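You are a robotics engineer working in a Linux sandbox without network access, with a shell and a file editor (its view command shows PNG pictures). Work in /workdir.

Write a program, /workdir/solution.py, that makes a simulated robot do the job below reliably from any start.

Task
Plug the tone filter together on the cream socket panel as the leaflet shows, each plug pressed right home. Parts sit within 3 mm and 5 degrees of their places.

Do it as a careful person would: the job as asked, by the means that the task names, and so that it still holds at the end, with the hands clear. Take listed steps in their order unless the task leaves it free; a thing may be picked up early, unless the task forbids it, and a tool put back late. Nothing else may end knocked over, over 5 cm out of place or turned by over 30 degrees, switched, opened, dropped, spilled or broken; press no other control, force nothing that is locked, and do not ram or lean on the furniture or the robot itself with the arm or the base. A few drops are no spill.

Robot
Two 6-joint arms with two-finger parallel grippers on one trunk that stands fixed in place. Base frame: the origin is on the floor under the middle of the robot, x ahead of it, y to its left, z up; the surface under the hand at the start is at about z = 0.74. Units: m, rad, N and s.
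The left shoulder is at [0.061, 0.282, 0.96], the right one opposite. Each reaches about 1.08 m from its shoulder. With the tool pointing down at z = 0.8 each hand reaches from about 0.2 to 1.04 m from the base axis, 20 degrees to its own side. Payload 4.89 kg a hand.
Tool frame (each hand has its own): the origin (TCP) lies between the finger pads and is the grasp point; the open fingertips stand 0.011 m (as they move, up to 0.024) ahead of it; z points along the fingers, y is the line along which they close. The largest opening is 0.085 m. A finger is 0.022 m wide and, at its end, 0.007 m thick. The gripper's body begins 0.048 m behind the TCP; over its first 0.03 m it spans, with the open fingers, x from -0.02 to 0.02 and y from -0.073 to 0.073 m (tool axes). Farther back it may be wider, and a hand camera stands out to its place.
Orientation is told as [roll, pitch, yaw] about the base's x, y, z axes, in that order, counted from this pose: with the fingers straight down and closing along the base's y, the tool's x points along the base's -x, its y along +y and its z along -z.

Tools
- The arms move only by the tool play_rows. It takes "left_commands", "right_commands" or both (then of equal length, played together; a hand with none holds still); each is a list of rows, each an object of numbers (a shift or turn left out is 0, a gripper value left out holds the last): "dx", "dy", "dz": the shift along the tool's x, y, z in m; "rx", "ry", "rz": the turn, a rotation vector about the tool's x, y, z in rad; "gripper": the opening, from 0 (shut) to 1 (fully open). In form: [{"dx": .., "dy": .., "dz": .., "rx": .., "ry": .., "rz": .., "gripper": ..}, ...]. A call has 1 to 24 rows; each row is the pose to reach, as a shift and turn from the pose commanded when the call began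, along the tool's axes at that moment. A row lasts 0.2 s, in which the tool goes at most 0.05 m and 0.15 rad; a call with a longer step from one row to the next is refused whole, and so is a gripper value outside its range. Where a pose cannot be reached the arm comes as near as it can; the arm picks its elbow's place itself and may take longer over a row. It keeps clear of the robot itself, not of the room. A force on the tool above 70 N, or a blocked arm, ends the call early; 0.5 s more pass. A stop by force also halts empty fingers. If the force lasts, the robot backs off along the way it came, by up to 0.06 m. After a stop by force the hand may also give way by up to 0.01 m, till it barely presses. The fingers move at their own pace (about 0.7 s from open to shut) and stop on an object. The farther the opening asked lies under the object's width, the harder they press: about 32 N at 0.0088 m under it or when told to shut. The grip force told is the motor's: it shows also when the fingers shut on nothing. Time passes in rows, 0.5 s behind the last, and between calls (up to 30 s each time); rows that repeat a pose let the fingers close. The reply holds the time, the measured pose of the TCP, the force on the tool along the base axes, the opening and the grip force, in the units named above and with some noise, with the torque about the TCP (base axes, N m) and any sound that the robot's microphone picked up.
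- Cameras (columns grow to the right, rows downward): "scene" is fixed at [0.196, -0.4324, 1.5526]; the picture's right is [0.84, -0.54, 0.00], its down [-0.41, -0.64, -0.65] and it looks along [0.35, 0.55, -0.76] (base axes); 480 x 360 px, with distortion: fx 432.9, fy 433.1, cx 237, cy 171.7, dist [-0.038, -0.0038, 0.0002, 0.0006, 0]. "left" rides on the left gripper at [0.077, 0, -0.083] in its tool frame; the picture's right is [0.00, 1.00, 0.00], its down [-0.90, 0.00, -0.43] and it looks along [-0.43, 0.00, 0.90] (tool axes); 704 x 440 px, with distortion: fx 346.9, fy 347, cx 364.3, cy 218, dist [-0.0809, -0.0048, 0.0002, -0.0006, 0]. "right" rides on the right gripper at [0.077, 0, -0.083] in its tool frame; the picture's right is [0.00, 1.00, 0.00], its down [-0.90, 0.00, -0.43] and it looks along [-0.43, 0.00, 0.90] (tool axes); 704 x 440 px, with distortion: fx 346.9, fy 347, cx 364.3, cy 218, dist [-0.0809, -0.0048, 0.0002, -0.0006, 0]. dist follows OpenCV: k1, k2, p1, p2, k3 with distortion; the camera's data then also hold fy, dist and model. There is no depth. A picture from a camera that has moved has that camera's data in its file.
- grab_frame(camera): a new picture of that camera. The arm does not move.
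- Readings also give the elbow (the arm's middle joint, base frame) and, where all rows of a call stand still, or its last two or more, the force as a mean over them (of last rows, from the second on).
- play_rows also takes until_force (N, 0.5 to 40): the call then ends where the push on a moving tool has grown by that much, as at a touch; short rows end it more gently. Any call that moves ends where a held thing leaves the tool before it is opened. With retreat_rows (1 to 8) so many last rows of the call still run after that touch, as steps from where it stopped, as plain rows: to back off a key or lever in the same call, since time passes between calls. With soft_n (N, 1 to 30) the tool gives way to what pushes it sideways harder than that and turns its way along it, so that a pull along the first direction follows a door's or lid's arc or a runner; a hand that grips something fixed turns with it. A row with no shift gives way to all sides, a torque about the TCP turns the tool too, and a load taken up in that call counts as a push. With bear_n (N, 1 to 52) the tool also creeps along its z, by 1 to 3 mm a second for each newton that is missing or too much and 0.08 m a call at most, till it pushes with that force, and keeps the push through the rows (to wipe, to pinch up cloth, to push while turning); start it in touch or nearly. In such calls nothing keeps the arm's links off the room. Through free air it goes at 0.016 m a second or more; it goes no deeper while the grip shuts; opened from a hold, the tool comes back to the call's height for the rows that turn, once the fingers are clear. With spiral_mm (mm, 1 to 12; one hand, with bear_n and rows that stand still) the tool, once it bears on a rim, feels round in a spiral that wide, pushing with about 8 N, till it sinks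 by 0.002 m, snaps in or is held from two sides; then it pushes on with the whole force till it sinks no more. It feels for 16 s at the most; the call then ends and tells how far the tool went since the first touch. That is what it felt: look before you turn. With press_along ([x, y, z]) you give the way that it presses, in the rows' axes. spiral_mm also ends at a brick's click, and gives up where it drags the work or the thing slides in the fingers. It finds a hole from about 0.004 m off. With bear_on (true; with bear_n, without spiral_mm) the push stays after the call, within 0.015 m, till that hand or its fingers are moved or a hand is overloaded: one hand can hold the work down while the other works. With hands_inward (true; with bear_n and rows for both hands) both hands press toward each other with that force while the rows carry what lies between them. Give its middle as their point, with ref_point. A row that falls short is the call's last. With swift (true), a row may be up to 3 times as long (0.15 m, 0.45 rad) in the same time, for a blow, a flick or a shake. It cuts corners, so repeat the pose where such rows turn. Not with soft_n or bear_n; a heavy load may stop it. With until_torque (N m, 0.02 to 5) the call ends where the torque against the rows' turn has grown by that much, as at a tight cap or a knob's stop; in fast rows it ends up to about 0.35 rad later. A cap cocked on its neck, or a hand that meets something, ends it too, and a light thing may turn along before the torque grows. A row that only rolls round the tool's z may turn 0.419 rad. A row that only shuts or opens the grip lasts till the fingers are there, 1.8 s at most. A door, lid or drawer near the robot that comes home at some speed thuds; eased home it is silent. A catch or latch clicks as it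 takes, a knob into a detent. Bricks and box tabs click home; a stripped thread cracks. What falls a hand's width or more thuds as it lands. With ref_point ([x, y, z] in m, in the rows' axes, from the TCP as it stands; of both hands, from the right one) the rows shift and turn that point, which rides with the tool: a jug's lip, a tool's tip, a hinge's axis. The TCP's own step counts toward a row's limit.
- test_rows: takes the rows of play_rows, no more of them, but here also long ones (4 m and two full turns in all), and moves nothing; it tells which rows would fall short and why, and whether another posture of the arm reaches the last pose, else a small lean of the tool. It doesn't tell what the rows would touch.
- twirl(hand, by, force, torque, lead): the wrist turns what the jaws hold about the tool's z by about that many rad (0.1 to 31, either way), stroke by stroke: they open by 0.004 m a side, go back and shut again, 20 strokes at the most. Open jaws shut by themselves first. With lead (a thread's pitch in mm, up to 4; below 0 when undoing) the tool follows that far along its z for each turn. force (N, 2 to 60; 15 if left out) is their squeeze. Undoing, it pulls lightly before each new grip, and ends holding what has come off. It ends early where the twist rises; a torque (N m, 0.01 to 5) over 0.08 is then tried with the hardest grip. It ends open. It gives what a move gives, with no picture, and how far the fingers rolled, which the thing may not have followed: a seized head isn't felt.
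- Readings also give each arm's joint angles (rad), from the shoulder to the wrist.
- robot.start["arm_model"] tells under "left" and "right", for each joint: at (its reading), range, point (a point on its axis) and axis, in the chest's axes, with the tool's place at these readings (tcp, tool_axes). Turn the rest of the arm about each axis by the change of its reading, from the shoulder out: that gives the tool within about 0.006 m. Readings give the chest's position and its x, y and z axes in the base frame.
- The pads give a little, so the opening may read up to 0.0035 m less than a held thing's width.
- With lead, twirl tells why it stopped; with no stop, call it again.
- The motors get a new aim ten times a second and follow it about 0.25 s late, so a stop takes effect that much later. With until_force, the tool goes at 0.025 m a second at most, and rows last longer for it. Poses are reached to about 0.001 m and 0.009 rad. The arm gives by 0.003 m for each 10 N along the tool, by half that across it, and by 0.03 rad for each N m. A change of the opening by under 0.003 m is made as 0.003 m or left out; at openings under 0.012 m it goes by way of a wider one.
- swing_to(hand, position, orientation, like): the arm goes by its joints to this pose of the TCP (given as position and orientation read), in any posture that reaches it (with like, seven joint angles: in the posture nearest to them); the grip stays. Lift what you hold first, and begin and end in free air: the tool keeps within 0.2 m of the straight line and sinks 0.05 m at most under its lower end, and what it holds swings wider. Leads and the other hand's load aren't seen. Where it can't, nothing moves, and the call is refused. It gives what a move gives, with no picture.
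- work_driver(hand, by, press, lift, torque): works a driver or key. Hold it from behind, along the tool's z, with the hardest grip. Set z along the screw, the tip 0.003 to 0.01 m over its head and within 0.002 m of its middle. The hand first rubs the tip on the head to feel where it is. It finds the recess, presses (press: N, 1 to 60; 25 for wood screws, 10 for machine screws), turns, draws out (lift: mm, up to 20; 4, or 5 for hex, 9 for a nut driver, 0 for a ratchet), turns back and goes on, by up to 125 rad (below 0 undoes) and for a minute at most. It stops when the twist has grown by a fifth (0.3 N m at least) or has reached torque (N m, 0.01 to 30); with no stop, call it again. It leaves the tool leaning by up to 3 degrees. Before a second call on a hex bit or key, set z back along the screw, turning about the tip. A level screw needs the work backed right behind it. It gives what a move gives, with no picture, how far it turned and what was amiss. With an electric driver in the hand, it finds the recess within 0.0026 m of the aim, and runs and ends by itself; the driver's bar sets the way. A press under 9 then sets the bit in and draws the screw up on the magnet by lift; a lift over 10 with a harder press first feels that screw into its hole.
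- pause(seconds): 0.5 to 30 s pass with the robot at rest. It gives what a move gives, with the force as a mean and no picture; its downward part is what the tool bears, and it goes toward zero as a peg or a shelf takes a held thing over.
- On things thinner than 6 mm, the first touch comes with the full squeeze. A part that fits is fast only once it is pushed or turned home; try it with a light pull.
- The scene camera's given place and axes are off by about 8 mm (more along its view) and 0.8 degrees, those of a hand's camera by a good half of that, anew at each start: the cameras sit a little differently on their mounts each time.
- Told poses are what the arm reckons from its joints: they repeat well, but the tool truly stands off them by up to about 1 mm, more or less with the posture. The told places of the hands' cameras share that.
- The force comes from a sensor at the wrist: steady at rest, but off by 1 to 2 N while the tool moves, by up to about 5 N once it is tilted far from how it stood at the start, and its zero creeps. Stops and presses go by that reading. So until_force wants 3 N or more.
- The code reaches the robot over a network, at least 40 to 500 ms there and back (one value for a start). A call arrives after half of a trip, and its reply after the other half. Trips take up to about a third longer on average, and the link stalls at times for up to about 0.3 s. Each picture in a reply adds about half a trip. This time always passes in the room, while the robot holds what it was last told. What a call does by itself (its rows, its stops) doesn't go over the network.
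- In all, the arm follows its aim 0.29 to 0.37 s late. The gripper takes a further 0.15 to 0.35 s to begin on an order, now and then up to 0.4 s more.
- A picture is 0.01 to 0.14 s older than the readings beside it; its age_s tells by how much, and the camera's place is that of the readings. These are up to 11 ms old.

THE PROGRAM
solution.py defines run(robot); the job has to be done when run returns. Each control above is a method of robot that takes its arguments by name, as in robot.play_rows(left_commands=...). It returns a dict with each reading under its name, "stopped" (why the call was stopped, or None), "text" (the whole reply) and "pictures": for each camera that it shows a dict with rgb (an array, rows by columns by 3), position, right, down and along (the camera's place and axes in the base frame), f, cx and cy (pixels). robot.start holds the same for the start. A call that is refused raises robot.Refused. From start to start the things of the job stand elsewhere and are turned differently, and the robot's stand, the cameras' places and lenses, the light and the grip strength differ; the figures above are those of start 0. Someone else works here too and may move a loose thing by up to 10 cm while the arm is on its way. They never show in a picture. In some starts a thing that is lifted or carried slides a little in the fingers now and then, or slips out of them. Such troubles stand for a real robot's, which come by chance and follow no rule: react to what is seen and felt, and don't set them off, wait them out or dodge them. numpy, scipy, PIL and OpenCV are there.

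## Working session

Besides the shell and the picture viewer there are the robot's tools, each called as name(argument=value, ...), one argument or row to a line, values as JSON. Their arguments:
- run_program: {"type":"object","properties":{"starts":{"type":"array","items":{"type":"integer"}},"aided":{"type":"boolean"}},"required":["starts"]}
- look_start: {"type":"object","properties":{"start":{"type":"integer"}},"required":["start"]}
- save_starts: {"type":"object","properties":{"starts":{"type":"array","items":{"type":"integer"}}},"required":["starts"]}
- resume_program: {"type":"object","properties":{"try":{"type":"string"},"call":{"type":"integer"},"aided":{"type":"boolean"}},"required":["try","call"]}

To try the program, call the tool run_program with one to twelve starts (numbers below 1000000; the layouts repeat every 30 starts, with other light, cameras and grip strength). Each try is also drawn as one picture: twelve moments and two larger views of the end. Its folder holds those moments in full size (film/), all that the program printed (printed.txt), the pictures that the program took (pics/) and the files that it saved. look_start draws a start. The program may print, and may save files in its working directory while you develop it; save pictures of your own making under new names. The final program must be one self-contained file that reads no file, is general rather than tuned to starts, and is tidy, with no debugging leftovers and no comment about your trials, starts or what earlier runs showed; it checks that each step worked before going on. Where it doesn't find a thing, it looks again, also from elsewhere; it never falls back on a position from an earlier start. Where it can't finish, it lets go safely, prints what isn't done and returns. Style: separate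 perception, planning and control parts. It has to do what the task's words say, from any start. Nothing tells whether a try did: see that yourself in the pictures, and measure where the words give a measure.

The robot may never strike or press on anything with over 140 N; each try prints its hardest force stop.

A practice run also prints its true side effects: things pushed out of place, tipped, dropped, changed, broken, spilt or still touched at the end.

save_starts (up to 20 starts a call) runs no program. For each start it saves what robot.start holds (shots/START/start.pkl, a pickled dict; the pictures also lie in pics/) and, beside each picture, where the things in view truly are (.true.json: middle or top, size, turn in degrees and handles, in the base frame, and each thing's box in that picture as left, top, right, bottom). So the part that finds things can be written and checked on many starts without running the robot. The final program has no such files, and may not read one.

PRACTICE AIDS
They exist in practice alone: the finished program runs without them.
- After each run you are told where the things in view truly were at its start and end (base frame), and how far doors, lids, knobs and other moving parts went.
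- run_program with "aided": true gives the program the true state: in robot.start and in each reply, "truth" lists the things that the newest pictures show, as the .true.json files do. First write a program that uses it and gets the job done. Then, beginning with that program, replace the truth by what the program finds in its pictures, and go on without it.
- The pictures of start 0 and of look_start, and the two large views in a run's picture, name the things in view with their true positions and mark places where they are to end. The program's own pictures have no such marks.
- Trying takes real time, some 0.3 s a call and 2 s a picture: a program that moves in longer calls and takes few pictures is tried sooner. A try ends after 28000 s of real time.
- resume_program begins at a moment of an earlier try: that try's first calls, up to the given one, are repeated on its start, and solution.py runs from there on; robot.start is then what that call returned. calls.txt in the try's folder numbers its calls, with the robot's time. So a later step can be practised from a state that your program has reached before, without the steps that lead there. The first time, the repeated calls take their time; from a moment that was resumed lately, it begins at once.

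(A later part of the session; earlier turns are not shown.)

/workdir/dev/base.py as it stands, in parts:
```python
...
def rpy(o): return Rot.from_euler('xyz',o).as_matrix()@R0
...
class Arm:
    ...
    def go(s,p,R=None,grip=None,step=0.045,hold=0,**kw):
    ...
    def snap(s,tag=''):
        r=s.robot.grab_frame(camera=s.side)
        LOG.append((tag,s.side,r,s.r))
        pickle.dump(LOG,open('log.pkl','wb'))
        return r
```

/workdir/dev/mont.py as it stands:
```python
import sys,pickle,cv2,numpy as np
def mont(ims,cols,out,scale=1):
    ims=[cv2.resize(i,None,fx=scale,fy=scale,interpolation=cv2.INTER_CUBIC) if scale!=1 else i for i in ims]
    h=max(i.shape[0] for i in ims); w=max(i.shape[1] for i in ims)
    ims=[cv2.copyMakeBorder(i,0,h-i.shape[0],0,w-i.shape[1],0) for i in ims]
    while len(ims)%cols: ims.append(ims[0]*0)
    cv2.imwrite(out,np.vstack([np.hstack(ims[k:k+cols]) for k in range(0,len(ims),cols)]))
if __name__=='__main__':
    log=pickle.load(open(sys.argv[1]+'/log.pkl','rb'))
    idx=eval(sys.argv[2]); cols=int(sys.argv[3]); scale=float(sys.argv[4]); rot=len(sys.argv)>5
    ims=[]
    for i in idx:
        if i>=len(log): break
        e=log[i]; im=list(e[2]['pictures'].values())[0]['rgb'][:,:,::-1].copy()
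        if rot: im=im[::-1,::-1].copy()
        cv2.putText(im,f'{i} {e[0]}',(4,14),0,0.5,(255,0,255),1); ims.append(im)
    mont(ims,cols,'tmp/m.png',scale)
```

```bash
cd /workdir; grep -v -E "^(left_|right_|chest|right j|left j|time)" runs/005_start0/printed.txt | cut -c1-200 | head -75; python3 dev/mont.py runs/005_start0 "[0,1,2,4,5,6,11,12]" 2 1.2 r
```

```text
right go [ 0.585 -0.305  0.92 ] meas [ 0.5853 -0.3052  0.9201] rerr [0.    0.002 0.   ] F [0.0, -0.2, 0.2] w 0.0851 0.2 stop None pics [] t 1.6 0.91
left go [0.585 0.167 0.86 ] meas [0.5851 0.1668 0.86  ] rerr [0.003  0.     0.0018] F [1.2, 0.1, -0.6] w 0.0346 0.0 stop None pics [] t 4.9 1.83
left go [0.585 0.167 0.8  ] meas [0.5847 0.1672 0.8   ] rerr [0.003  0.     0.0018] F [0.9, 0.3, -0.2] w 0.0346 0.1 stop None pics [] t 6.2 0.87
left go [0.585 0.167 0.8  ] meas [0.5847 0.1672 0.8   ] rerr [0.003  0.     0.0018] F [1.0, 0.1, 0.3] w 0.016 32.1 stop None pics [] t 8.4 2.08
   TRUE {'name': 'black link plug', 'centre': [0.585, 0.167, 0.775], 'size': [0.034, 0.016, 0.042], 'yaw': -90.0, 'tilt': 0, 'foot_top_z': [0.754, 0.796]}
left go [0.585 0.167 0.804] meas [0.5848 0.1673 0.8041] rerr [0.003  0.     0.0018] F [0.8, 0.5, -0.3] w 0.016 31.4 stop None pics [] t 9.9 1.34
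left go [0.585 0.167 0.808] meas [0.5847 0.1673 0.808 ] rerr [0.003  0.     0.0018] F [1.1, 0.6, -0.7] w 0.016 32.0 stop None pics [] t 11.3 1.02
left go [0.585 0.167 0.812] meas [0.5847 0.1672 0.812 ] rerr [0.003  0.     0.0018] F [0.6, 0.2, -1.7] w 0.016 31.8 stop None pics [] t 12.6 1.28
left go [0.585 0.167 0.816] meas [0.5848 0.1673 0.816 ] rerr [0.003  0.     0.0018] F [0.2, -0.1, -0.9] w 0.016 32.1 stop None pics [] t 14.0 0.97
left go [0.585 0.167 0.82 ] meas [0.5848 0.1675 0.8201] rerr [0.003  0.     0.0018] F [0.5, 0.2, -1.1] w 0.016 31.8 stop None pics [] t 15.3 0.95
   TRUE {'name': 'black link plug', 'centre': [0.585, 0.167, 0.795], 'size': [0.034, 0.016, 0.042], 'yaw': -90.0, 'tilt': 0, 'foot_top_z': [0.774, 0.816]}
left go [0.585 0.167 0.86 ] meas [0.5851 0.1669 0.8605] rerr [0.003  0.     0.0018] F [0.6, -0.1, 0.0] w 0.016 32.2 stop None pics [] t 16.4 0.81
   TRUE {'name': 'black link plug', 'centre': [0.585, 0.167, 0.835], 'size': [0.034, 0.016, 0.042], 'yaw': -90.0, 'tilt': 0, 'foot_top_z': [0.814, 0.856]}
left go [ 0.642  -0.0335  0.86  ] meas [ 0.6418 -0.0335  0.8606] rerr [-0.002  -0.      0.0018] F [0.8, 0.2, -0.1] w 0.016 32.4 stop None pics [] t 18.3 1.75
left go [ 0.642  -0.0335  0.835 ] meas [ 0.6422 -0.0337  0.8355] rerr [-0.002  -0.      0.0018] F [0.9, -0.1, 0.1] w 0.016 31.6 stop None pics [] t 19.3 1.32
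   TRUE {'name': 'black link plug', 'centre': [0.642, -0.034, 0.81], 'size': [0.034, 0.016, 0.042], 'yaw': -90.0, 'tilt': 0, 'foot_top_z': [0.789, 0.832]}
OFFSET (0.003, 0)
left go [ 0.645  -0.0335  0.832 ] meas [ 0.6449 -0.0337  0.8323] rerr [-0.002  -0.      0.0018] F [-0.5, 0.0, -0.2] w 0.016 32.0 stop None pics [] t 20.6 1.55
left go [ 0.645  -0.0335  0.82  ] meas [ 0.6446 -0.0336  0.8294] rerr [-0.002  -0.      0.0018] F [0.2, 0.4, 1.5] w 0.016 31.6 stop stopped in row 5 (left hand): the force on the tool changed by as mu
stopped in row 5 (left hand): the force on the tool changed by as much as was asked; the commanded pose now lies on the row's line, as far along as the tool got
left go [ 0.6446 -0.0336  0.8294] meas [ 0.6446 -0.0336  0.8294] rerr [-0.002  -0.      0.0018] F [0.5, 0.3, 1.1] w 0.016 32.1 stop None pics [] t 23.5 1.91
   TRUE {'name': 'black link plug', 'centre': [0.645, -0.034, 0.804], 'size': [0.034, 0.016, 0.042], 'yaw': -90.0, 'tilt': 0, 'foot_top_z': [0.783, 0.826]}
left go [ 0.6446 -0.0336  0.8414] meas [ 0.6446 -0.0335  0.8413] rerr [-0.002  -0.      0.0018] F [0.2, 0.7, -1.0] w 0.016 31.8 stop None pics [] t 24.6 1.35
OFFSET (0.002, 0)
left go [ 0.644  -0.0335  0.832 ] meas [ 0.6446 -0.0335  0.8324] rerr [-0.002  -0.      0.0018] F [1.1, 0.1, 0.0] w 0.016 32.0 stop None pics [] t 25.7 1.25
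left go [ 0.644  -0.0335  0.82  ] meas [ 0.6446 -0.0333  0.8294] rerr [-0.002  -0.      0.0018] F [0.9, 0.0, 1.2] w 0.016 32.3 stop stopped in row 4 (left hand): the force on the tool changed by as mu
stopped in row 4 (left hand): the force on the tool changed by as much as was asked; the commanded pose now lies on the row's line, as far along as the tool got
left go [ 0.6446 -0.0333  0.8294] meas [ 0.6446 -0.0333  0.8294] rerr [-0.002  -0.      0.0018] F [0.9, 0.1, 0.9] w 0.016 31.7 stop None pics [] t 28.5 1.89
   TRUE {'name': 'black link plug', 'centre': [0.645, -0.034, 0.804], 'size': [0.034, 0.016, 0.042], 'yaw': -90.0, 'tilt': 0, 'foot_top_z': [0.783, 0.826]}
left go [ 0.6446 -0.0333  0.8414] meas [ 0.6444 -0.0336  0.8411] rerr [-0.002  -0.      0.0018] F [0.6, 0.4, -0.3] w 0.016 31.9 stop None pics [] t 29.6 1.09
OFFSET (0, 0.003)
left go [ 0.642  -0.0305  0.832 ] meas [ 0.6422 -0.0308  0.8322] rerr [-0.002  -0.      0.0018] F [0.8, -0.3, -0.5] w 0.016 31.8 stop None pics [] t 30.7 1.27
left go [ 0.642  -0.0305  0.82  ] meas [ 0.6423 -0.0308  0.829 ] rerr [-0.002  -0.      0.0018] F [1.8, -0.5, 0.7] w 0.016 31.6 stop stopped in row 5 (left hand): the force on the tool changed by as m
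stopped in row 5 (left hand): the force on the tool changed by as much as was asked; the commanded pose now lies on the row's line, as far along as the tool got
left go [ 0.6423 -0.0308  0.829 ] meas [ 0.6422 -0.0307  0.8291] rerr [-0.002  -0.      0.0018] F [1.5, 0.1, 0.3] w 0.016 32.1 stop None pics [] t 33.6 2.3
   TRUE {'name': 'black link plug', 'centre': [0.642, -0.031, 0.804], 'size': [0.034, 0.016, 0.042], 'yaw': -90.0, 'tilt': 0, 'foot_top_z': [0.783, 0.825]}
left go [ 0.6423 -0.0308  0.841 ] meas [ 0.6421 -0.0309  0.8404] rerr [-0.002  -0.      0.0018] F [0.8, 0.0, -1.3] w 0.016 32.0 stop None pics [] t 34.7 1.05
OFFSET (0, 0.002)
left go [ 0.642  -0.0315  0.832 ] meas [ 0.6415 -0.0314  0.8321] rerr [-0.002  -0.      0.0018] F [1.0, 0.1, 0.0] w 0.016 31.3 stop None pics [] t 35.8 1.29
left go [ 0.642  -0.0315  0.82  ] meas [ 0.6416 -0.0318  0.8282] rerr [-0.003  -0.      0.0018] F [1.1, -0.9, 0.5] w 0.016 31.4 stop stopped in row 5 (left hand): the force on the tool changed by as m
stopped in row 5 (left hand): the force on the tool changed by as much as was asked; the commanded pose now lies on the row's line, as far along as the tool got
left go [ 0.6416 -0.0318  0.8282] meas [ 0.6416 -0.0316  0.8284] rerr [-0.002  -0.      0.0018] F [0.7, 0.0, 0.4] w 0.016 31.4 stop None pics [] t 38.7 1.79
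   TRUE {'name': 'black link plug', 'centre': [0.642, -0.032, 0.803], 'size': [0.034, 0.016, 0.042], 'yaw': -90.0, 'tilt': 0, 'foot_top_z': [0.782, 0.825]}
left go [ 0.6416 -0.0318  0.8402] meas [ 0.6415 -0.0315  0.8403] rerr [-0.002  -0.      0.0018] F [0.4, -0.2, -0.4] w 0.016 31.8 stop None pics [] t 39.8 1.14
OFFSET (0.0, 0.001)
left go [ 0.642  -0.0325  0.832 ] meas [ 0.6417 -0.0315  0.8321] rerr [-0.002  -0.      0.0018] F [0.4, 0.1, 0.2] w 0.016 32.2 stop None pics [] t 41.0 1.35
left go [ 0.642  -0.0325  0.82  ] meas [ 0.642  -0.0323  0.8274] rerr [-0.003  -0.      0.0018] F [0.3, -0.4, 0.5] w 0.016 31.9 stop stopped in row 5 (left hand): the force on the tool changed by as m
stopped in row 5 (left hand): the force on the tool changed by as much as was asked; the commanded pose now lies on the row's line, as far along as the tool got
left go [ 0.642  -0.0323  0.8274] meas [ 0.642  -0.0323  0.8276] rerr [-0.002  -0.      0.0018] F [0.1, 0.3, 0.0] w 0.016 31.8 stop None pics [] t 44.0 1.81
   TRUE {'name': 'black link plug', 'centre': [0.642, -0.033, 0.803], 'size': [0.034, 0.016, 0.042], 'yaw': -90.0, 'tilt': 0, 'foot_top_z': [0.781, 0.824]}
left go [ 0.642  -0.0323  0.8394] meas [ 0.6419 -0.0322  0.84  ] rerr [-0.002  -0.      0.0018] F [0.4, 0.0, -1.0] w 0.016 32.0 stop None pics [] t 45.1 1.23
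left go [ 0.642  -0.0335  0.832 ] meas [ 0.6415 -0.0332  0.8327] rerr [-0.002  -0.      0.0018] F [0.5, 0.1, 0.3] w 0.016 31.5 stop None pics [] t 46.2 1.61
left go [ 0.642  -0.0335  0.829 ] meas [ 0.6415 -0.0333  0.8296] rerr [-0.002  -0.      0.0018] F [0.7, 0.2, 0.2] w 0.016 31.6 stop None pics [] t 47.6 1.55
left go [ 0.642  -0.0335  0.827 ] meas [ 0.6414 -0.0333  0.8274] rerr [-0.002  -0.      0.0018] F [0.3, 0.3, -0.2] w 0.016 31.7 stop None pics [] t 49.0 1.84
left go [ 0.642  -0.0335  0.825 ] meas [ 0.6416 -0.0332  0.8258] rerr [-0.002  -0.002   0.0018] F [1.5, 0.9, 0.5] w 0.016 31.7 stop None pics [] t 50.3 2.51
left go [ 0.642  -0.0335  0.823 ] meas [ 0.6417 -0.0334  0.825 ] rerr [-0.002  -0.      0.0018] F [1.1, 1.3, 2.9] w 0.016 31.1 stop None pics [] t 51.7 1.56
left go [ 0.642  -0.0335  0.821 ] meas [ 0.6417 -0.0332  0.8241] rerr [-0.002  -0.      0.0018] F [0.5, 1.1, 5.2] w 0.016 31.8 stop None pics [] t 53.1 1.75
left go [ 0.642  -0.0335  0.819 ] meas [ 0.642  -0.0332  0.8206] rerr [-0.002  -0.      0.0018] F [1.2, 0.5, 2.5] w 0.016 32.2 stop None pics [] t 54.4 2.2
left go [ 0.642  -0.0335  0.817 ] meas [ 0.6416 -0.0334  0.8195] rerr [-0.002  -0.      0.0018] F [1.2, 0.9, 4.7] w 0.016 31.5 stop None pics [] t 55.8 1.59
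left go [ 0.642  -0.0335  0.815 ] meas [ 0.6419 -0.0334  0.8188] rerr [-0.002  -0.      0.0018] F [0.4, 1.2, 7.6] w 0.016 31.5 stop None pics [] t 57.2 1.45
left go [ 0.642  -0.0335  0.813 ] meas [ 0.6419 -0.0334  0.8183] rerr [-0.002  -0.      0.0018] F [-0.2, 1.6, 9.9] w 0.016 31.8 stop None pics [] t 58.5 1.4
left go [ 0.642  -0.0335  0.811 ] meas [ 0.6421 -0.0333  0.8174] rerr [-0.002  -0.      0.0018] F [-0.8, 2.2, 13.4] w 0.016 31.5 stop None pics [] t 59.9 1.47
left go [ 0.642  -0.0335  0.809 ] meas [ 0.6421 -0.0333  0.8169] rerr [0.     0.     0.0018] F [-1.5, 2.3, 16.0] w 0.016 31.9 stop None pics [] t 61.3 1.83
left go [ 0.642  -0.0335  0.807 ] meas [ 0.6418 -0.0333  0.813 ] rerr [0.     0.     0.0018] F [-0.6, 0.9, 10.8] w 0.016 31.6 stop None pics [] t 62.6 1.49
left go [ 0.642  -0.0335  0.805 ] meas [ 0.6418 -0.0333  0.8129] rerr [0.     0.     0.0018] F [-1.7, 1.5, 14.4] w 0.016 32.1 stop None pics [] t 64.0 1.58
left go [ 0.642  -0.0335  0.803 ] meas [ 0.6419 -0.0334  0.8129] rerr [0.002  0.     0.0018] F [-2.7, 2.1, 18.5] w 0.016 32.5 stop None pics [] t 65.3 1.49
left go [ 0.642  -0.0335  0.801 ] meas [ 0.6419 -0.0334  0.8129] rerr [0.002  0.     0.0018] F [-3.7, 2.9, 22.3] w 0.016 32.1 stop None pics [] t 66.7 1.85
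   TRUE {'name': 'black link plug', 'centre': [0.642, -0.034, 0.788], 'size': [0.034, 0.016, 0.042], 'yaw': -90.0, 'tilt': 0, 'foot_top_z': [0.766, 0.809]}
left go [ 0.642  -0.0335  0.801 ] meas [ 0.6419 -0.0334  0.813 ] rerr [0.     0.     0.0018] F [0.7, -0.3, -0.3] w 0.03 0.1 stop None pics [] t 69.9 3.32
left go [ 0.642  -0.0335  0.861 ] meas [ 0.6413 -0.033   0.8616] rerr [0.     0.     0.0018] F [-0.1, 0.5, -0.7] w 0.03 0.1 stop None pics [] t 71.0 0.69
   TRUE {'name': 'black link plug', 'centre': [0.642, -0.034, 0.788], 'size': [0.034, 0.016, 0.042], 'yaw': -90.0, 'tilt': 0, 'foot_top_z': [0.767, 0.809]}
```

View /workdir/tmp/m.png

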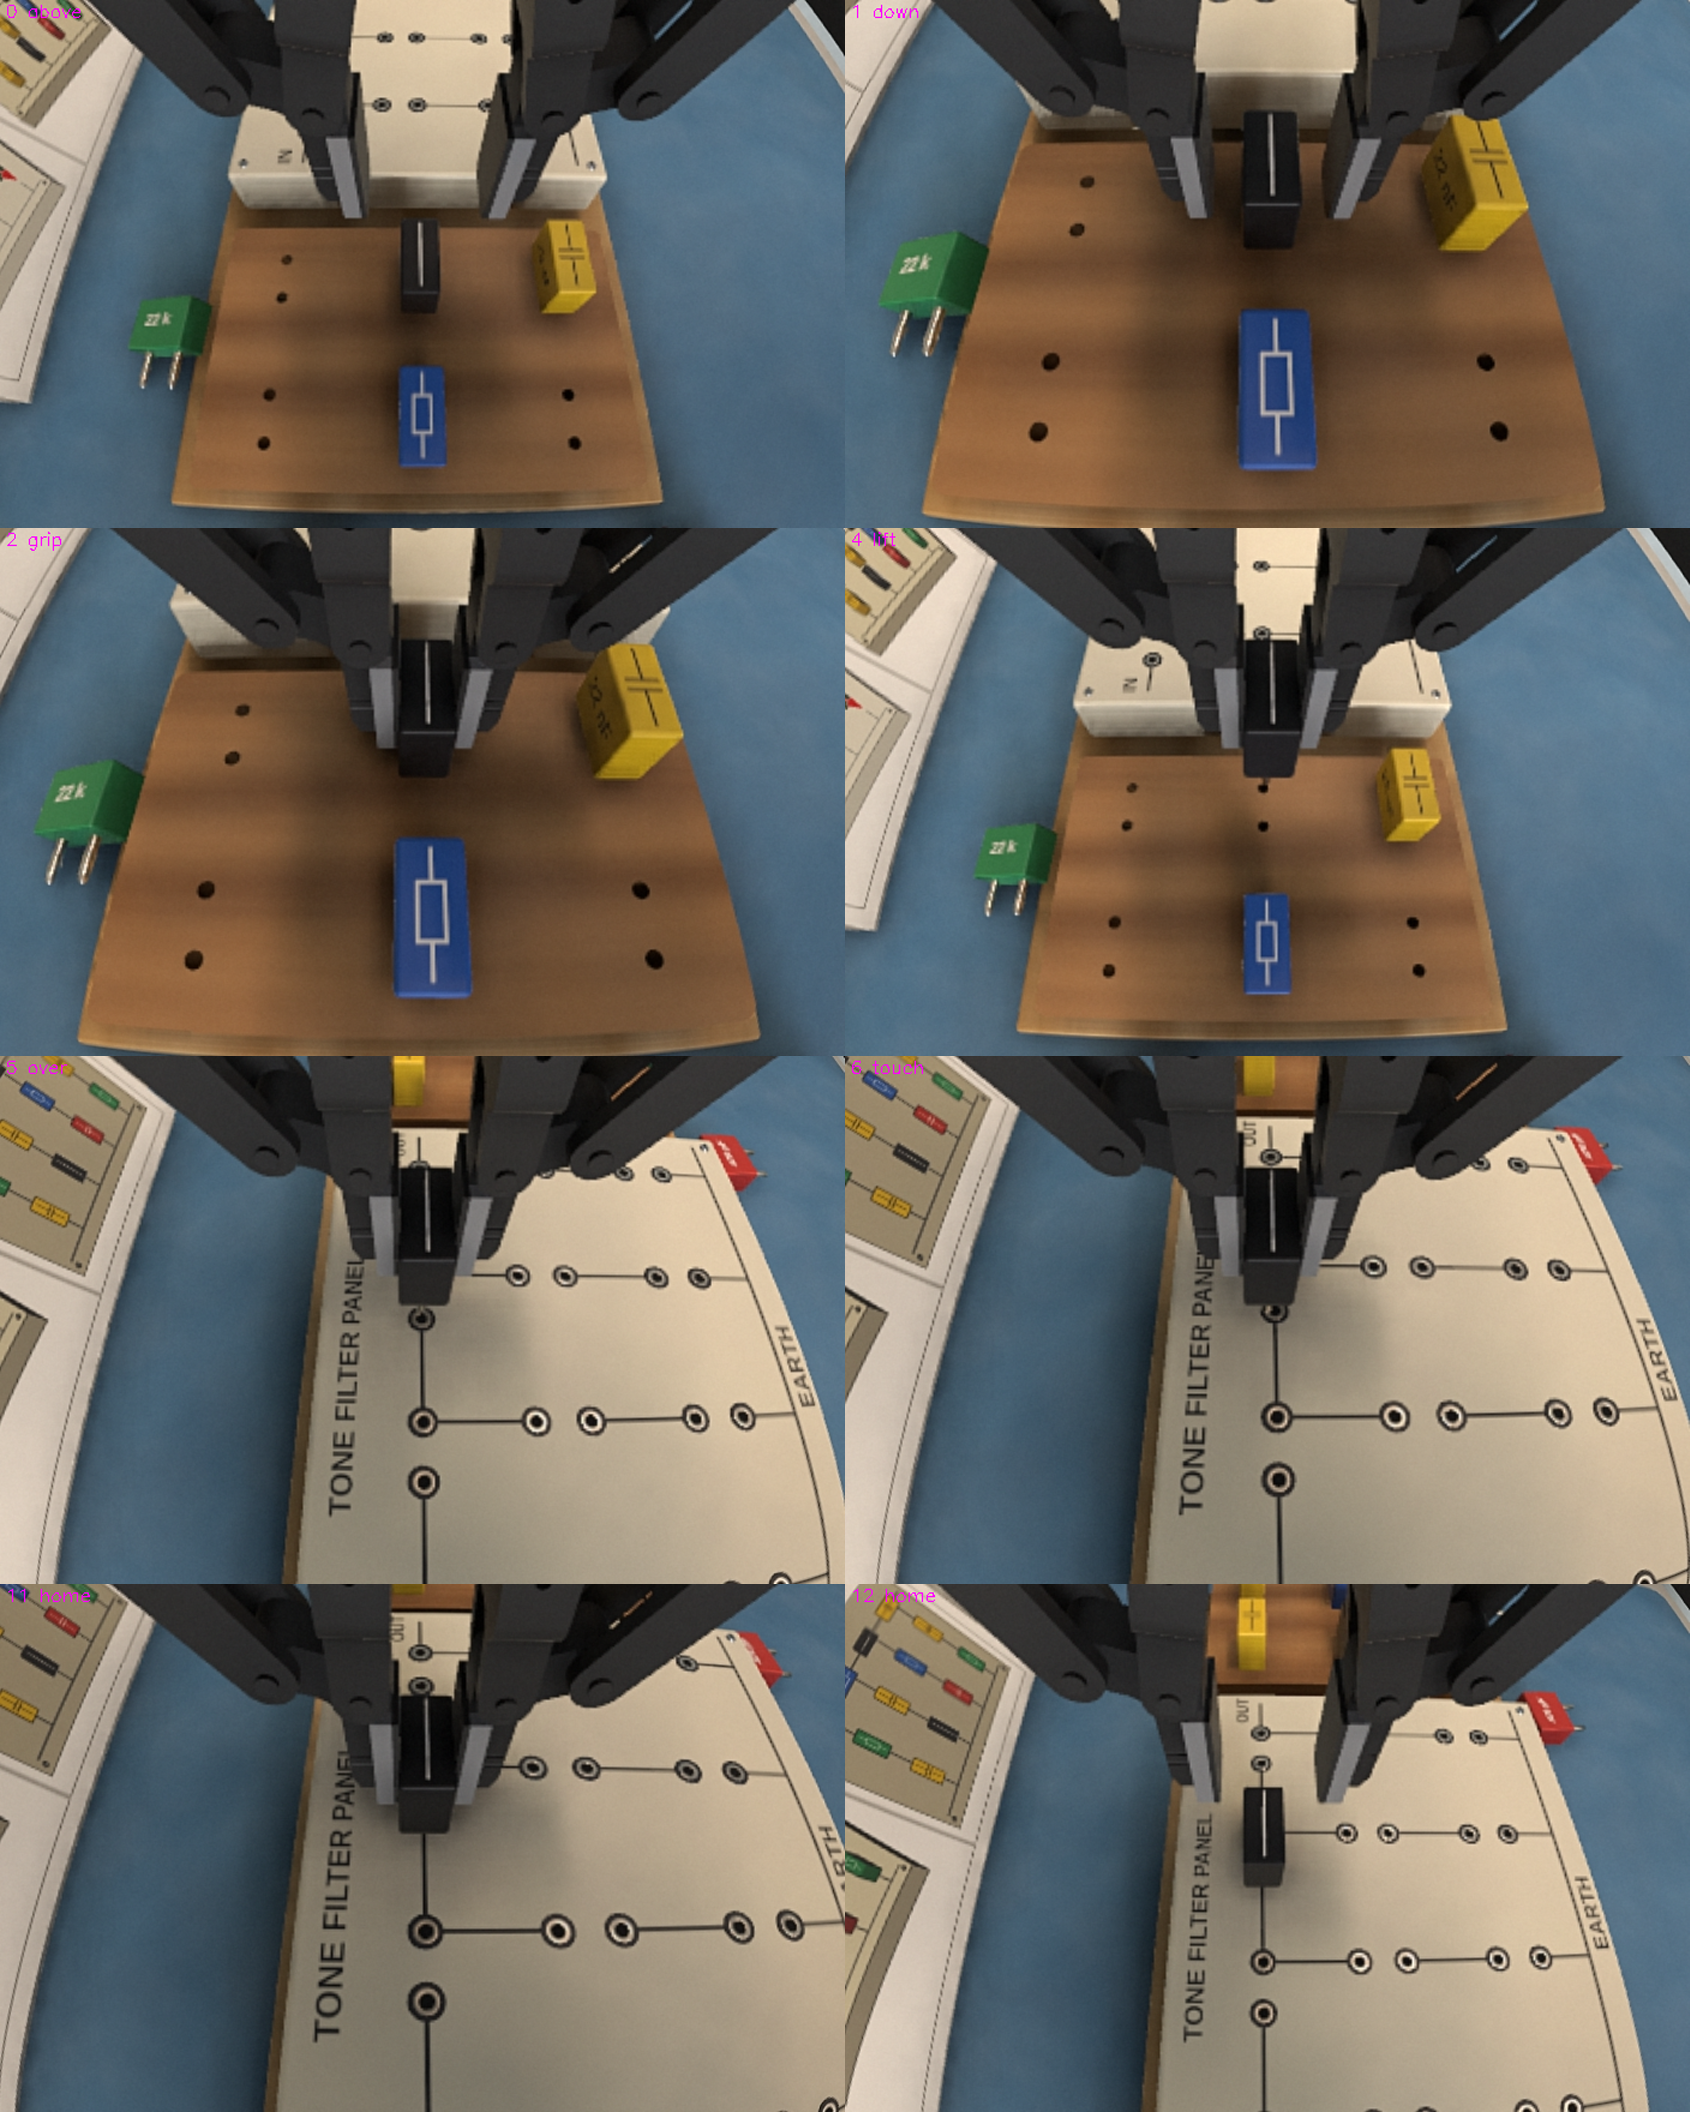

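```bash
cd /workdir; cat > dev/e3.py <<'E'
def frame(x,z):
    x=np.array(x,float); z=np.array(z,float); x/=np.linalg.norm(x); z/=np.linalg.norm(z)
    return np.column_stack([x,np.cross(z,x),z])
def run(robot):
    L=Arm(robot,'left'); Rr=Arm(robot,'right')
    o=np.array([0.585,-0.005,0])
    def plugs(r,near):
        for t in r['truth']:
            if 'plug' in t['name'] and np.linalg.norm(np.array(t['centre'])-near)<0.05: print('   TRUE',t)
    a=np.radians(57); u=np.array([np.cos(a),np.sin(a),0]); c=np.array([0.473,0.302,0.748])-0.008*u
    RA=frame(u,[0,0,-1])
    L.go(c+[0,0,0.12],RA,grip=0.6); L.snap('above')
    L.go([c[0],c[1],0.7655]); L.snap('down')
    L.go(L.p,grip=0,hold=4); plugs(L.snap('grip'),L.p)
    L.go(L.p+[0,0,0.09]); plugs(L.snap('lift'),L.p)
    h=np.array([0.40,0.0,0.84])
    RA=frame([0,1,-1],[0,-1,-1]); RB=frame([-1,0,0],[0,1,-1])
    L.go(h-RA[:,2]*0.0175,RA); plugs(L.snap('present'),L.p)
    print(L.r['left_joint angles'])
    pB=h-RB[:,2]*0.017
    Rr.go(pB-RB[:,2]*0.08,RB,grip=0.35); Rr.snap('B far'); L.snap('A')
    print(Rr.r['right_joint angles'])
    Rr.go(pB-RB[:,2]*0.035,RB); Rr.snap('B near')
    Rr.go(pB,RB,step=0.01,until_force=6); Rr.snap('B in'); L.snap('A')
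    robot.grab_frame(camera='scene')
    Rr.go(Rr.p,grip=0,hold=4); plugs(Rr.snap('B grip'),h); print(Rr.r['text'])
    L.go(L.p,grip=0.6,hold=3)
    Rr.go(pB-RB[:,2]*0.06,RB); plugs(Rr.snap('B out'),Rr.p);  L.snap('A')
    L.go([0.42,0.25,0.95],rpy([0,0,0]))
    Rr.go([0.45,-0.1,0.87],rpy([0,0,np.pi/2])); plugs(Rr.snap('B out'),Rr.p)
    tgt=o+[0.057,0.0855,0]
    Rr.go(tgt+[0,0,0.87]); Rr.go(tgt+[0,0,0.835]); plugs(Rr.snap('over'),Rr.p)
    Rr.go(tgt+[0,0,0.795],step=0.004,until_force=28); Rr.go(Rr.p,hold=1); plugs(Rr.snap('in'),Rr.p)
    Rr.go(Rr.p,bear_n=28,hold=8); plugs(Rr.snap('in'),Rr.p); print(Rr.r['text'])
    Rr.go(Rr.p,grip=0.35,hold=2)
    Rr.go(Rr.p+[0,0,0.06]); plugs(Rr.snap('home'),Rr.p-[0,0,0.06])
E
cat dev/base.py dev/e3.py > solution.py
```

```text
(no output)
```

run_program(
  starts=[0],
  aided=true,
)

```text
start 0: the program ran to its end; ended at 44 s after 39 calls; force stops 0; side effects: none; picture: runs/006_start0/film.png
truly, at the start (base frame, m): red capacitor plug middle [0.473, 0.302, 0.748], turned -33.0 degrees; blue resistor plug middle [0.585, 0.229, 0.775], turned -90.0 degrees; black link plug middle [0.585, 0.167, 0.775], turned -90.0 degrees; yellow capacitor plug middle [0.523, 0.167, 0.775], turned -90.0 degrees; green resistor plug middle [0.706, 0.194, 0.753], turned -2.0 degrees; yellow capacitor plug middle [0.633, 0.3, 0.748], turned -22.0 degrees; blue resistor plug middle [0.585, -0.239, 0.775], turned -90.0 degrees; yellow capacitor plug middle [0.647, -0.177, 0.775], turned -90.0 degrees; yellow capacitor plug middle [0.647, -0.239, 0.775], turned -90.0 degrees; black link plug middle [0.585, -0.177, 0.775], turned -90.0 degrees; red capacitor plug middle [0.444, -0.151, 0.748], turned 95.0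 degrees; green resistor plug middle [0.473, -0.258, 0.757], turned 91.0 degrees; bulged capacitor middle [0.5, 0.41, 0.775], turned -90.0 degrees; steel thumb nut middle [0.495, 0.533, 0.858], turned -90.0 degrees; small plywood block middle [0.5, 0.41, 0.749], turned -90.0 degrees; yellow duster middle [0.545, -0.456, 0.758], its own corners [[0.592, -0.43, 0.741], [0.633, -0.507, 0.752], [0.457, -0.463, 0.741], [0.438, -0.383, 0.742]], 24% lying open
truly, at the end (base frame, m): red capacitor plug middle [0.642, 0.081, 0.788], turned 90.0 degrees; yellow capacitor plug middle [0.523, 0.167, 0.775], turned -90.0 degrees; green resistor plug middle [0.707, 0.194, 0.753], turned -2.0 degrees; yellow capacitor plug middle [0.633, 0.3, 0.748], turned -22.0 degrees; blue resistor plug middle [0.585, -0.239, 0.775], turned -90.0 degrees; yellow capacitor plug middle [0.647, -0.177, 0.775], turned -90.0 degrees; yellow capacitor plug middle [0.647, -0.239, 0.775], turned -90.0 degrees; black link plug middle [0.585, -0.177, 0.775], turned -90.0 degrees; red capacitor plug middle [0.444, -0.151, 0.748], turned 95.0 degrees; green resistor plug middle [0.473, -0.258, 0.757], turned 91.0 degrees; cream socket panel middle [0.585, -0.005, 0.766], turned -90.0 degrees; plug-in kit board middle [0.585, -0.005, 0.755], turned -90.0 degrees; tone filter leaflet middle [0.887, 0.02, 0.873], turned -87.0 degrees; small plywood block middle [0.5, 0.41, 0.749], turned -90.0 degrees; green capacitor cover middle [0.495, 0.615, 0.821], turned -90.0 degrees; power supply chassis middle [0.54, 0.615, 0.8], turned -90.0 degrees
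ft_torque: [0.14, -0.07, -0.01]
right_gripper_width: 0.016
right_gripper_force: 31.8
right_joint angles: [0.532, 0.824, 0.0, 1.253, 2.08, 1.567, -1.038]
right_elbow: [0.325, -0.255, 1.2488]
right joints allow a turn about the tool's z of: [4.014, -1.92]
chest position: [0.0001, 0.0001, 0.96]
chest axes: [[1.0, 0.0, 0.0], [0.0, 1.0, 0.0], [0.0, 0.0, 1.0]]
heard: snap
stopped in row 10 (right hand): the force on the tool changed by as much as was asked; the commanded pose now lies on the row's line, as far along as the tool got
right go [0.6419 0.0799 0.817 ] meas [0.6419 0.0799 0.817 ] rerr [ 0.005  -0.001   0.0012] F [-0.5, -0.8, 0.9] w 0.016 31.6 stop None pics [] t 37.5 1.61
   TRUE {'name': 'red capacitor plug', 'centre': [0.642, 0.081, 0.788], 'size': [0.034, 0.016, 0.042], 'yaw': 90.0, 'tilt': 0, 'foot_top_z': [0.767, 0.809]}
right go [0.6419 0.0799 0.817 ] meas [0.6421 0.0802 0.8169] rerr [0.002  0.002  0.0002] F [-6.4, -5.6, 28.2] w 0.016 31.5 stop None pics [] t 40.2 2.91
   TRUE {'name': 'red capacitor plug', 'centre': [0.642, 0.081, 0.788], 'size': [0.034, 0.016, 0.042], 'yaw': 90.0, 'tilt': 0, 'foot_top_z': [0.766, 0.809]}
time: 40.2
left_position: [0.4191, 0.2499, 0.9513]
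left_orientation: [0.002, -0.004, -0.002]
left_ft_force: [0.8, -0.3, -0.2]
left_mean force: [0.77, -0.17, -0.27]
left_ft_torque: [0.06, 0.11, 0.01]
left_gripper_width: 0.0509
left_gripper_force: 0.0
left_joint angles: [0.099, -0.168, 0.0, 2.234, 2.068, 1.573, 0.098]
left_elbow: [-0.011, 0.4201, 1.3789]
right_position: [0.6421, 0.0802, 0.8169]
right_orientation: [0.002, -0.002, 1.571]
right_ft_force: [-6.4, -5.6, 28.2]
right_mean force: [-5.65, -4.75, 23.96]
right_ft_torque: [0.08, 0.19, 0.0]
right_gripper_width: 0.016
right_gripper_force: 31.5
right_joint angles: [0.534, 0.827, 0.0, 1.244, 2.072, 1.569, -1.038]
right_elbow: [0.326, -0.2549, 1.2471]
right joints allow a turn about the tool's z of: [4.014, -1.92]
chest position: [-0.0007, -0.0002, 0.9599]
chest axes: [[1.0, 0.0, 0.0007], [0.0, 1.0, 0.0002], [-0.0007, -0.0002, 1.0]]
right go [0.6419 0.0799 0.817 ] meas [0.6422 0.0803 0.816 ] rerr [0.002  0.002  0.0002] F [-0.2, -0.2, 0.1] w 0.03 0.0 stop None pics [] t 42.5 1.66
right go [0.6419 0.0799 0.877 ] meas [0.642  0.0801 0.8632] rerr [0.002  0.002  0.0002] F [0.0, -0.5, -0.6] w 0.03 0.0 stop None pics [] t 43.7 0.82
   TRUE {'name': 'red capacitor plug', 'centre': [0.642, 0.081, 0.788], 'size': [0.034, 0.016, 0.042], 'yaw': 90.0, 'tilt': 0, 'foot_top_z': [0.767, 0.809]}
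```

```bash
cd /workdir; grep -v -E "^(left_|right_|chest|right j|left j|time)" runs/006_start0/printed.txt | cut -c1-200 | head -40; python3 dev/mont.py runs/006_start0 "[1,3,5,6,7,8,9,11,12,13,14,17]" 3 0.95 r; ls runs/006_start0/film runs/006_start0/pics | grep -E "scene|^[0-9]+[_.]" | grep -v json | tr '\n' ' '
```

```text
left go [0.4686 0.2953 0.868 ] meas [0.4689 0.2955 0.8681] rerr [-0.0014  0.0033 -0.0002] F [1.2, 0.3, 0.6] w 0.0513 0.0 stop None pics [] t 4.0 1.69
left go [0.4686 0.2953 0.7655] meas [0.4686 0.2953 0.7661] rerr [ 0.      0.     -0.0002] F [0.8, -0.2, -0.3] w 0.0513 0.1 stop None pics [] t 5.4 0.62
left go [0.4686 0.2953 0.7655] meas [0.4683 0.2952 0.766 ] rerr [-0.0003 -0.0022 -0.0002] F [0.9, -0.2, -0.1] w 0.0338 31.7 stop None pics [] t 7.7 1.5
   TRUE {'name': 'red capacitor plug', 'centre': [0.473, 0.302, 0.748], 'size': [0.034, 0.016, 0.042], 'yaw': -33.0, 'tilt': 90, 'foot_top_z': [0.74, 0.756]}
left go [0.4686 0.2953 0.8555] meas [0.4682 0.2951 0.8554] rerr [ 0.0008 -0.0005 -0.0002] F [0.7, 0.4, -0.4] w 0.0338 31.8 stop None pics [] t 9.0 0.85
   TRUE {'name': 'red capacitor plug', 'centre': [0.473, 0.302, 0.838], 'size': [0.034, 0.016, 0.042], 'yaw': -33.0, 'tilt': 90, 'foot_top_z': [0.83, 0.846]}
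left go [0.4    0.0124 0.8524] meas [0.4002 0.012  0.8527] rerr [ 0.0004  0.0028 -0.001 ] F [4.7, 1.3, -1.4] w 0.0338 32.0 stop None pics [] t 11.3 1.57
   TRUE {'name': 'red capacitor plug', 'centre': [0.4, 0.002, 0.831], 'size': [0.034, 0.016, 0.042], 'yaw': 0.0, 'tilt': 44, 'foot_top_z': [0.81, 0.851]}
[0.279, 0.349, 0.0, 2.398, 3.014, 0.822, -1.187]
right go [ 0.4    -0.0686  0.9086] meas [ 0.3999 -0.0686  0.9087] rerr [-0.0064  0.      0.    ] F [2.1, -0.3, -2.3] w 0.03 0.1 stop None pics [] t 13.8 1.58
[0.136, 0.072, 0.0, 2.438, 2.642, 0.801, 0.19]
right go [ 0.4    -0.0368  0.8768] meas [ 0.4001 -0.0366  0.8772] rerr [-0.0054 -0.      0.001 ] F [1.6, 0.3, -2.2] w 0.03 0.0 stop None pics [] t 15.2 0.82
right go [ 0.4   -0.012  0.852] meas [ 0.3998 -0.0117  0.8518] rerr [-0.0054  0.      0.    ] F [1.8, 0.0, -1.8] w 0.03 0.0 stop None pics [] t 17.5 1.52
right go [ 0.4   -0.012  0.852] meas [ 0.3999 -0.0133  0.8502] rerr [-0.0124  0.     -0.002 ] F [2.9, -5.3, -2.2] w 0.016 31.6 stop None pics [] t 20.0 1.73
   TRUE {'name': 'red capacitor plug', 'centre': [0.4, 0.004, 0.832], 'size': [0.034, 0.016, 0.042], 'yaw': 0.0, 'tilt': 44, 'foot_top_z': [0.811, 0.853]}
left go [0.4    0.0124 0.8524] meas [0.4001 0.0122 0.8527] rerr [ 0.0004  0.0014 -0.0016] F [4.0, 1.6, -0.8] w 0.0509 0.0 stop None pics [] t 22.3 1.56
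right go [ 0.4    -0.0544  0.8944] meas [ 0.3999 -0.0543  0.8943] rerr [-0.0034 -0.002  -0.    ] F [1.8, 0.2, -2.7] w 0.016 32.0 stop None pics [] t 23.5 0.93
   TRUE {'name': 'red capacitor plug', 'centre': [0.4, -0.034, 0.873], 'size': [0.034, 0.016, 0.042], 'yaw': 0.0, 'tilt': 45, 'foot_top_z': [0.853, 0.894]}
left go [0.42 0.25 0.95] meas [0.4196 0.25   0.9509] rerr [-0.    -0.004 -0.002] F [0.8, -1.0, 0.0] w 0.0509 0.0 stop None pics [] t 27.1 2.24
right go [ 0.45 -0.1   0.87] meas [ 0.45   -0.0998  0.8704] rerr [ 0.002  -0.004  -0.0018] F [0.1, 0.2, 0.1] w 0.016 31.6 stop None pics [] t 30.6 2.37
   TRUE {'name': 'red capacitor plug', 'centre': [0.45, -0.099, 0.841], 'size': [0.034, 0.016, 0.042], 'yaw': 90.0, 'tilt': 0, 'foot_top_z': [0.82, 0.862]}
right go [0.642  0.0805 0.87  ] meas [0.6415 0.0806 0.8695] rerr [0.002  0.     0.0012] F [-0.1, -0.9, -0.2] w 0.016 31.9 stop None pics [] t 32.6 1.45
right go [0.642  0.0805 0.835 ] meas [0.642  0.0807 0.8349] rerr [0.002  0.     0.0012] F [0.4, -0.2, -0.5] w 0.016 31.9 stop None pics [] t 33.6 0.81
   TRUE {'name': 'red capacitor plug', 'centre': [0.642, 0.081, 0.805], 'size': [0.034, 0.016, 0.042], 'yaw': 90.0, 'tilt': 0, 'foot_top_z': [0.784, 0.827]}
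right go [0.642  0.0805 0.795 ] meas [0.6419 0.0799 0.817 ] rerr [ 0.005  -0.001   0.0012] F [-1.1, -1.2, 2.0] w 0.016 31.8 stop stopped in row 10 (right hand): the force on the tool changed by as muc
heard: snap
stopped in row 10 (right hand): the force on the tool changed by as much as was asked; the commanded pose now lies on the row's line, as far along as the tool got
right go [0.6419 0.0799 0.817 ] meas [0.6419 0.0799 0.817 ] rerr [ 0.005  -0.001   0.0012] F [-0.5, -0.8, 0.9] w 0.016 31.6 stop None pics [] t 37.5 1.61
   TRUE {'name': 'red capacitor plug', 'centre': [0.642, 0.081, 0.788], 'size': [0.034, 0.016, 0.042], 'yaw': 90.0, 'tilt': 0, 'foot_top_z': [0.767, 0.809]}
right go [0.6419 0.0799 0.817 ] meas [0.6421 0.0802 0.8169] rerr [0.002  0.002  0.0002] F [-6.4, -5.6, 28.2] w 0.016 31.5 stop None pics [] t 40.2 2.91
   TRUE {'name': 'red capacitor plug', 'centre': [0.642, 0.081, 0.788], 'size': [0.034, 0.016, 0.042], 'yaw': 90.0, 'tilt': 0, 'foot_top_z': [0.766, 0.809]}
right go [0.6419 0.0799 0.817 ] meas [0.6422 0.0803 0.816 ] rerr [0.002  0.002  0.0002] F [-0.2, -0.2, 0.1] w 0.03 0.0 stop None pics [] t 42.5 1.66
right go [0.6419 0.0799 0.877 ] meas [0.642  0.0801 0.8632] rerr [0.002  0.002  0.0002] F [0.0, -0.5, -0.6] w 0.03 0.0 stop None pics [] t 43.7 0.82
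   TRUE {'name': 'red capacitor plug', 'centre': [0.642, 0.081, 0.788], 'size': [0.034, 0.016, 0.042], 'yaw': 90.0, 'tilt': 0, 'foot_top_z': [0.767, 0.809]}
00_0s.png 01_5s.png 02_11s.png 03_11s.png 04_18s.png 05_18s.png 06_24s.png 07_31s.png 08_36s.png 09_36s.png 10_42s.png 11_44s.png 000_left.png 000_right.png 000_scene.png 002_left.png 005_left.png 007_left.png 009_left.png 012_left.png 014_right.png 015_left.png 017_right.png 020_right.png 021_left.png 022_scene.png 024_right.png 028_right.png 029_left.png 033_right.png 036_right.png 040_right.png 042_right.png 046_right.png 
```

View /workdir/tmp/m.png

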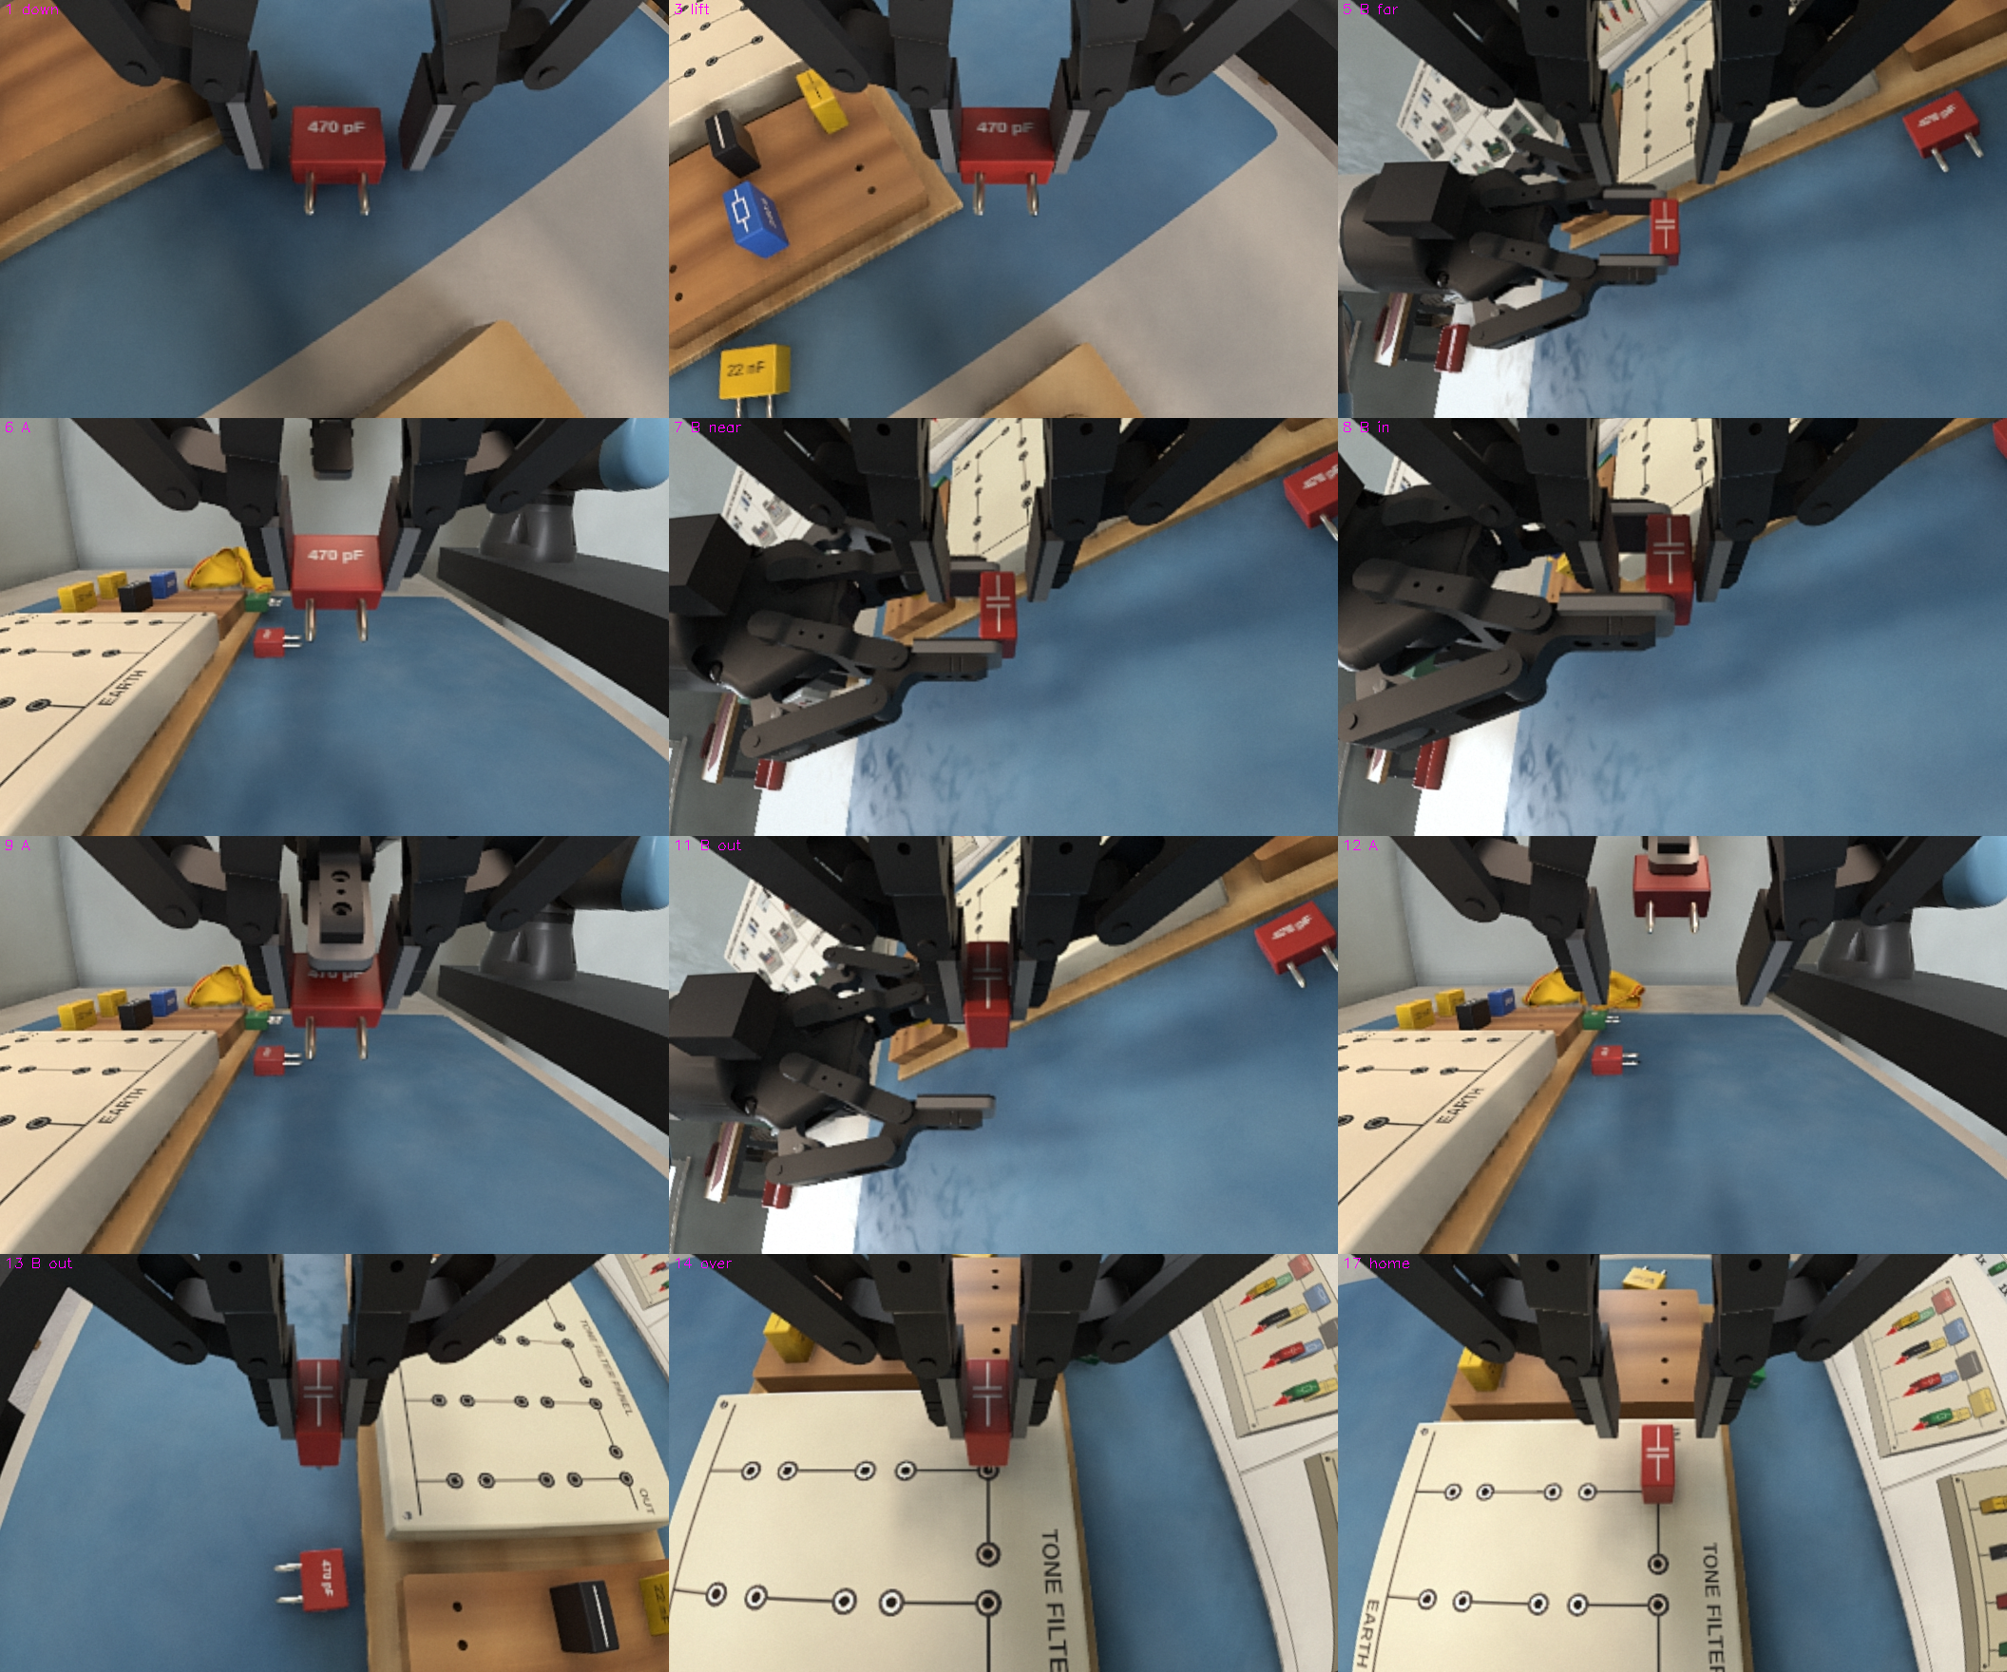

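```bash
cd /workdir; python3 - <<'E'
import cv2,sys
sys.path.insert(0,'dev'); from mont import mont
a=cv2.imread('runs/006_start0/pics/022_scene.png'); b=cv2.imread('runs/006_start0/film/04_18s.png'); print(b.shape)
c=cv2.imread('runs/006_start0/pics/014_right.png')[::-1,::-1]; d=cv2.imread('runs/006_start0/film/02_11s.png')
mont([cv2.resize(a,None,fx=2,fy=2),cv2.resize(d,(960,720)),cv2.resize(c,None,fx=1.36,fy=1.36)],2,'tmp/m.png')
E
```

```text
(400, 640, 3)
```

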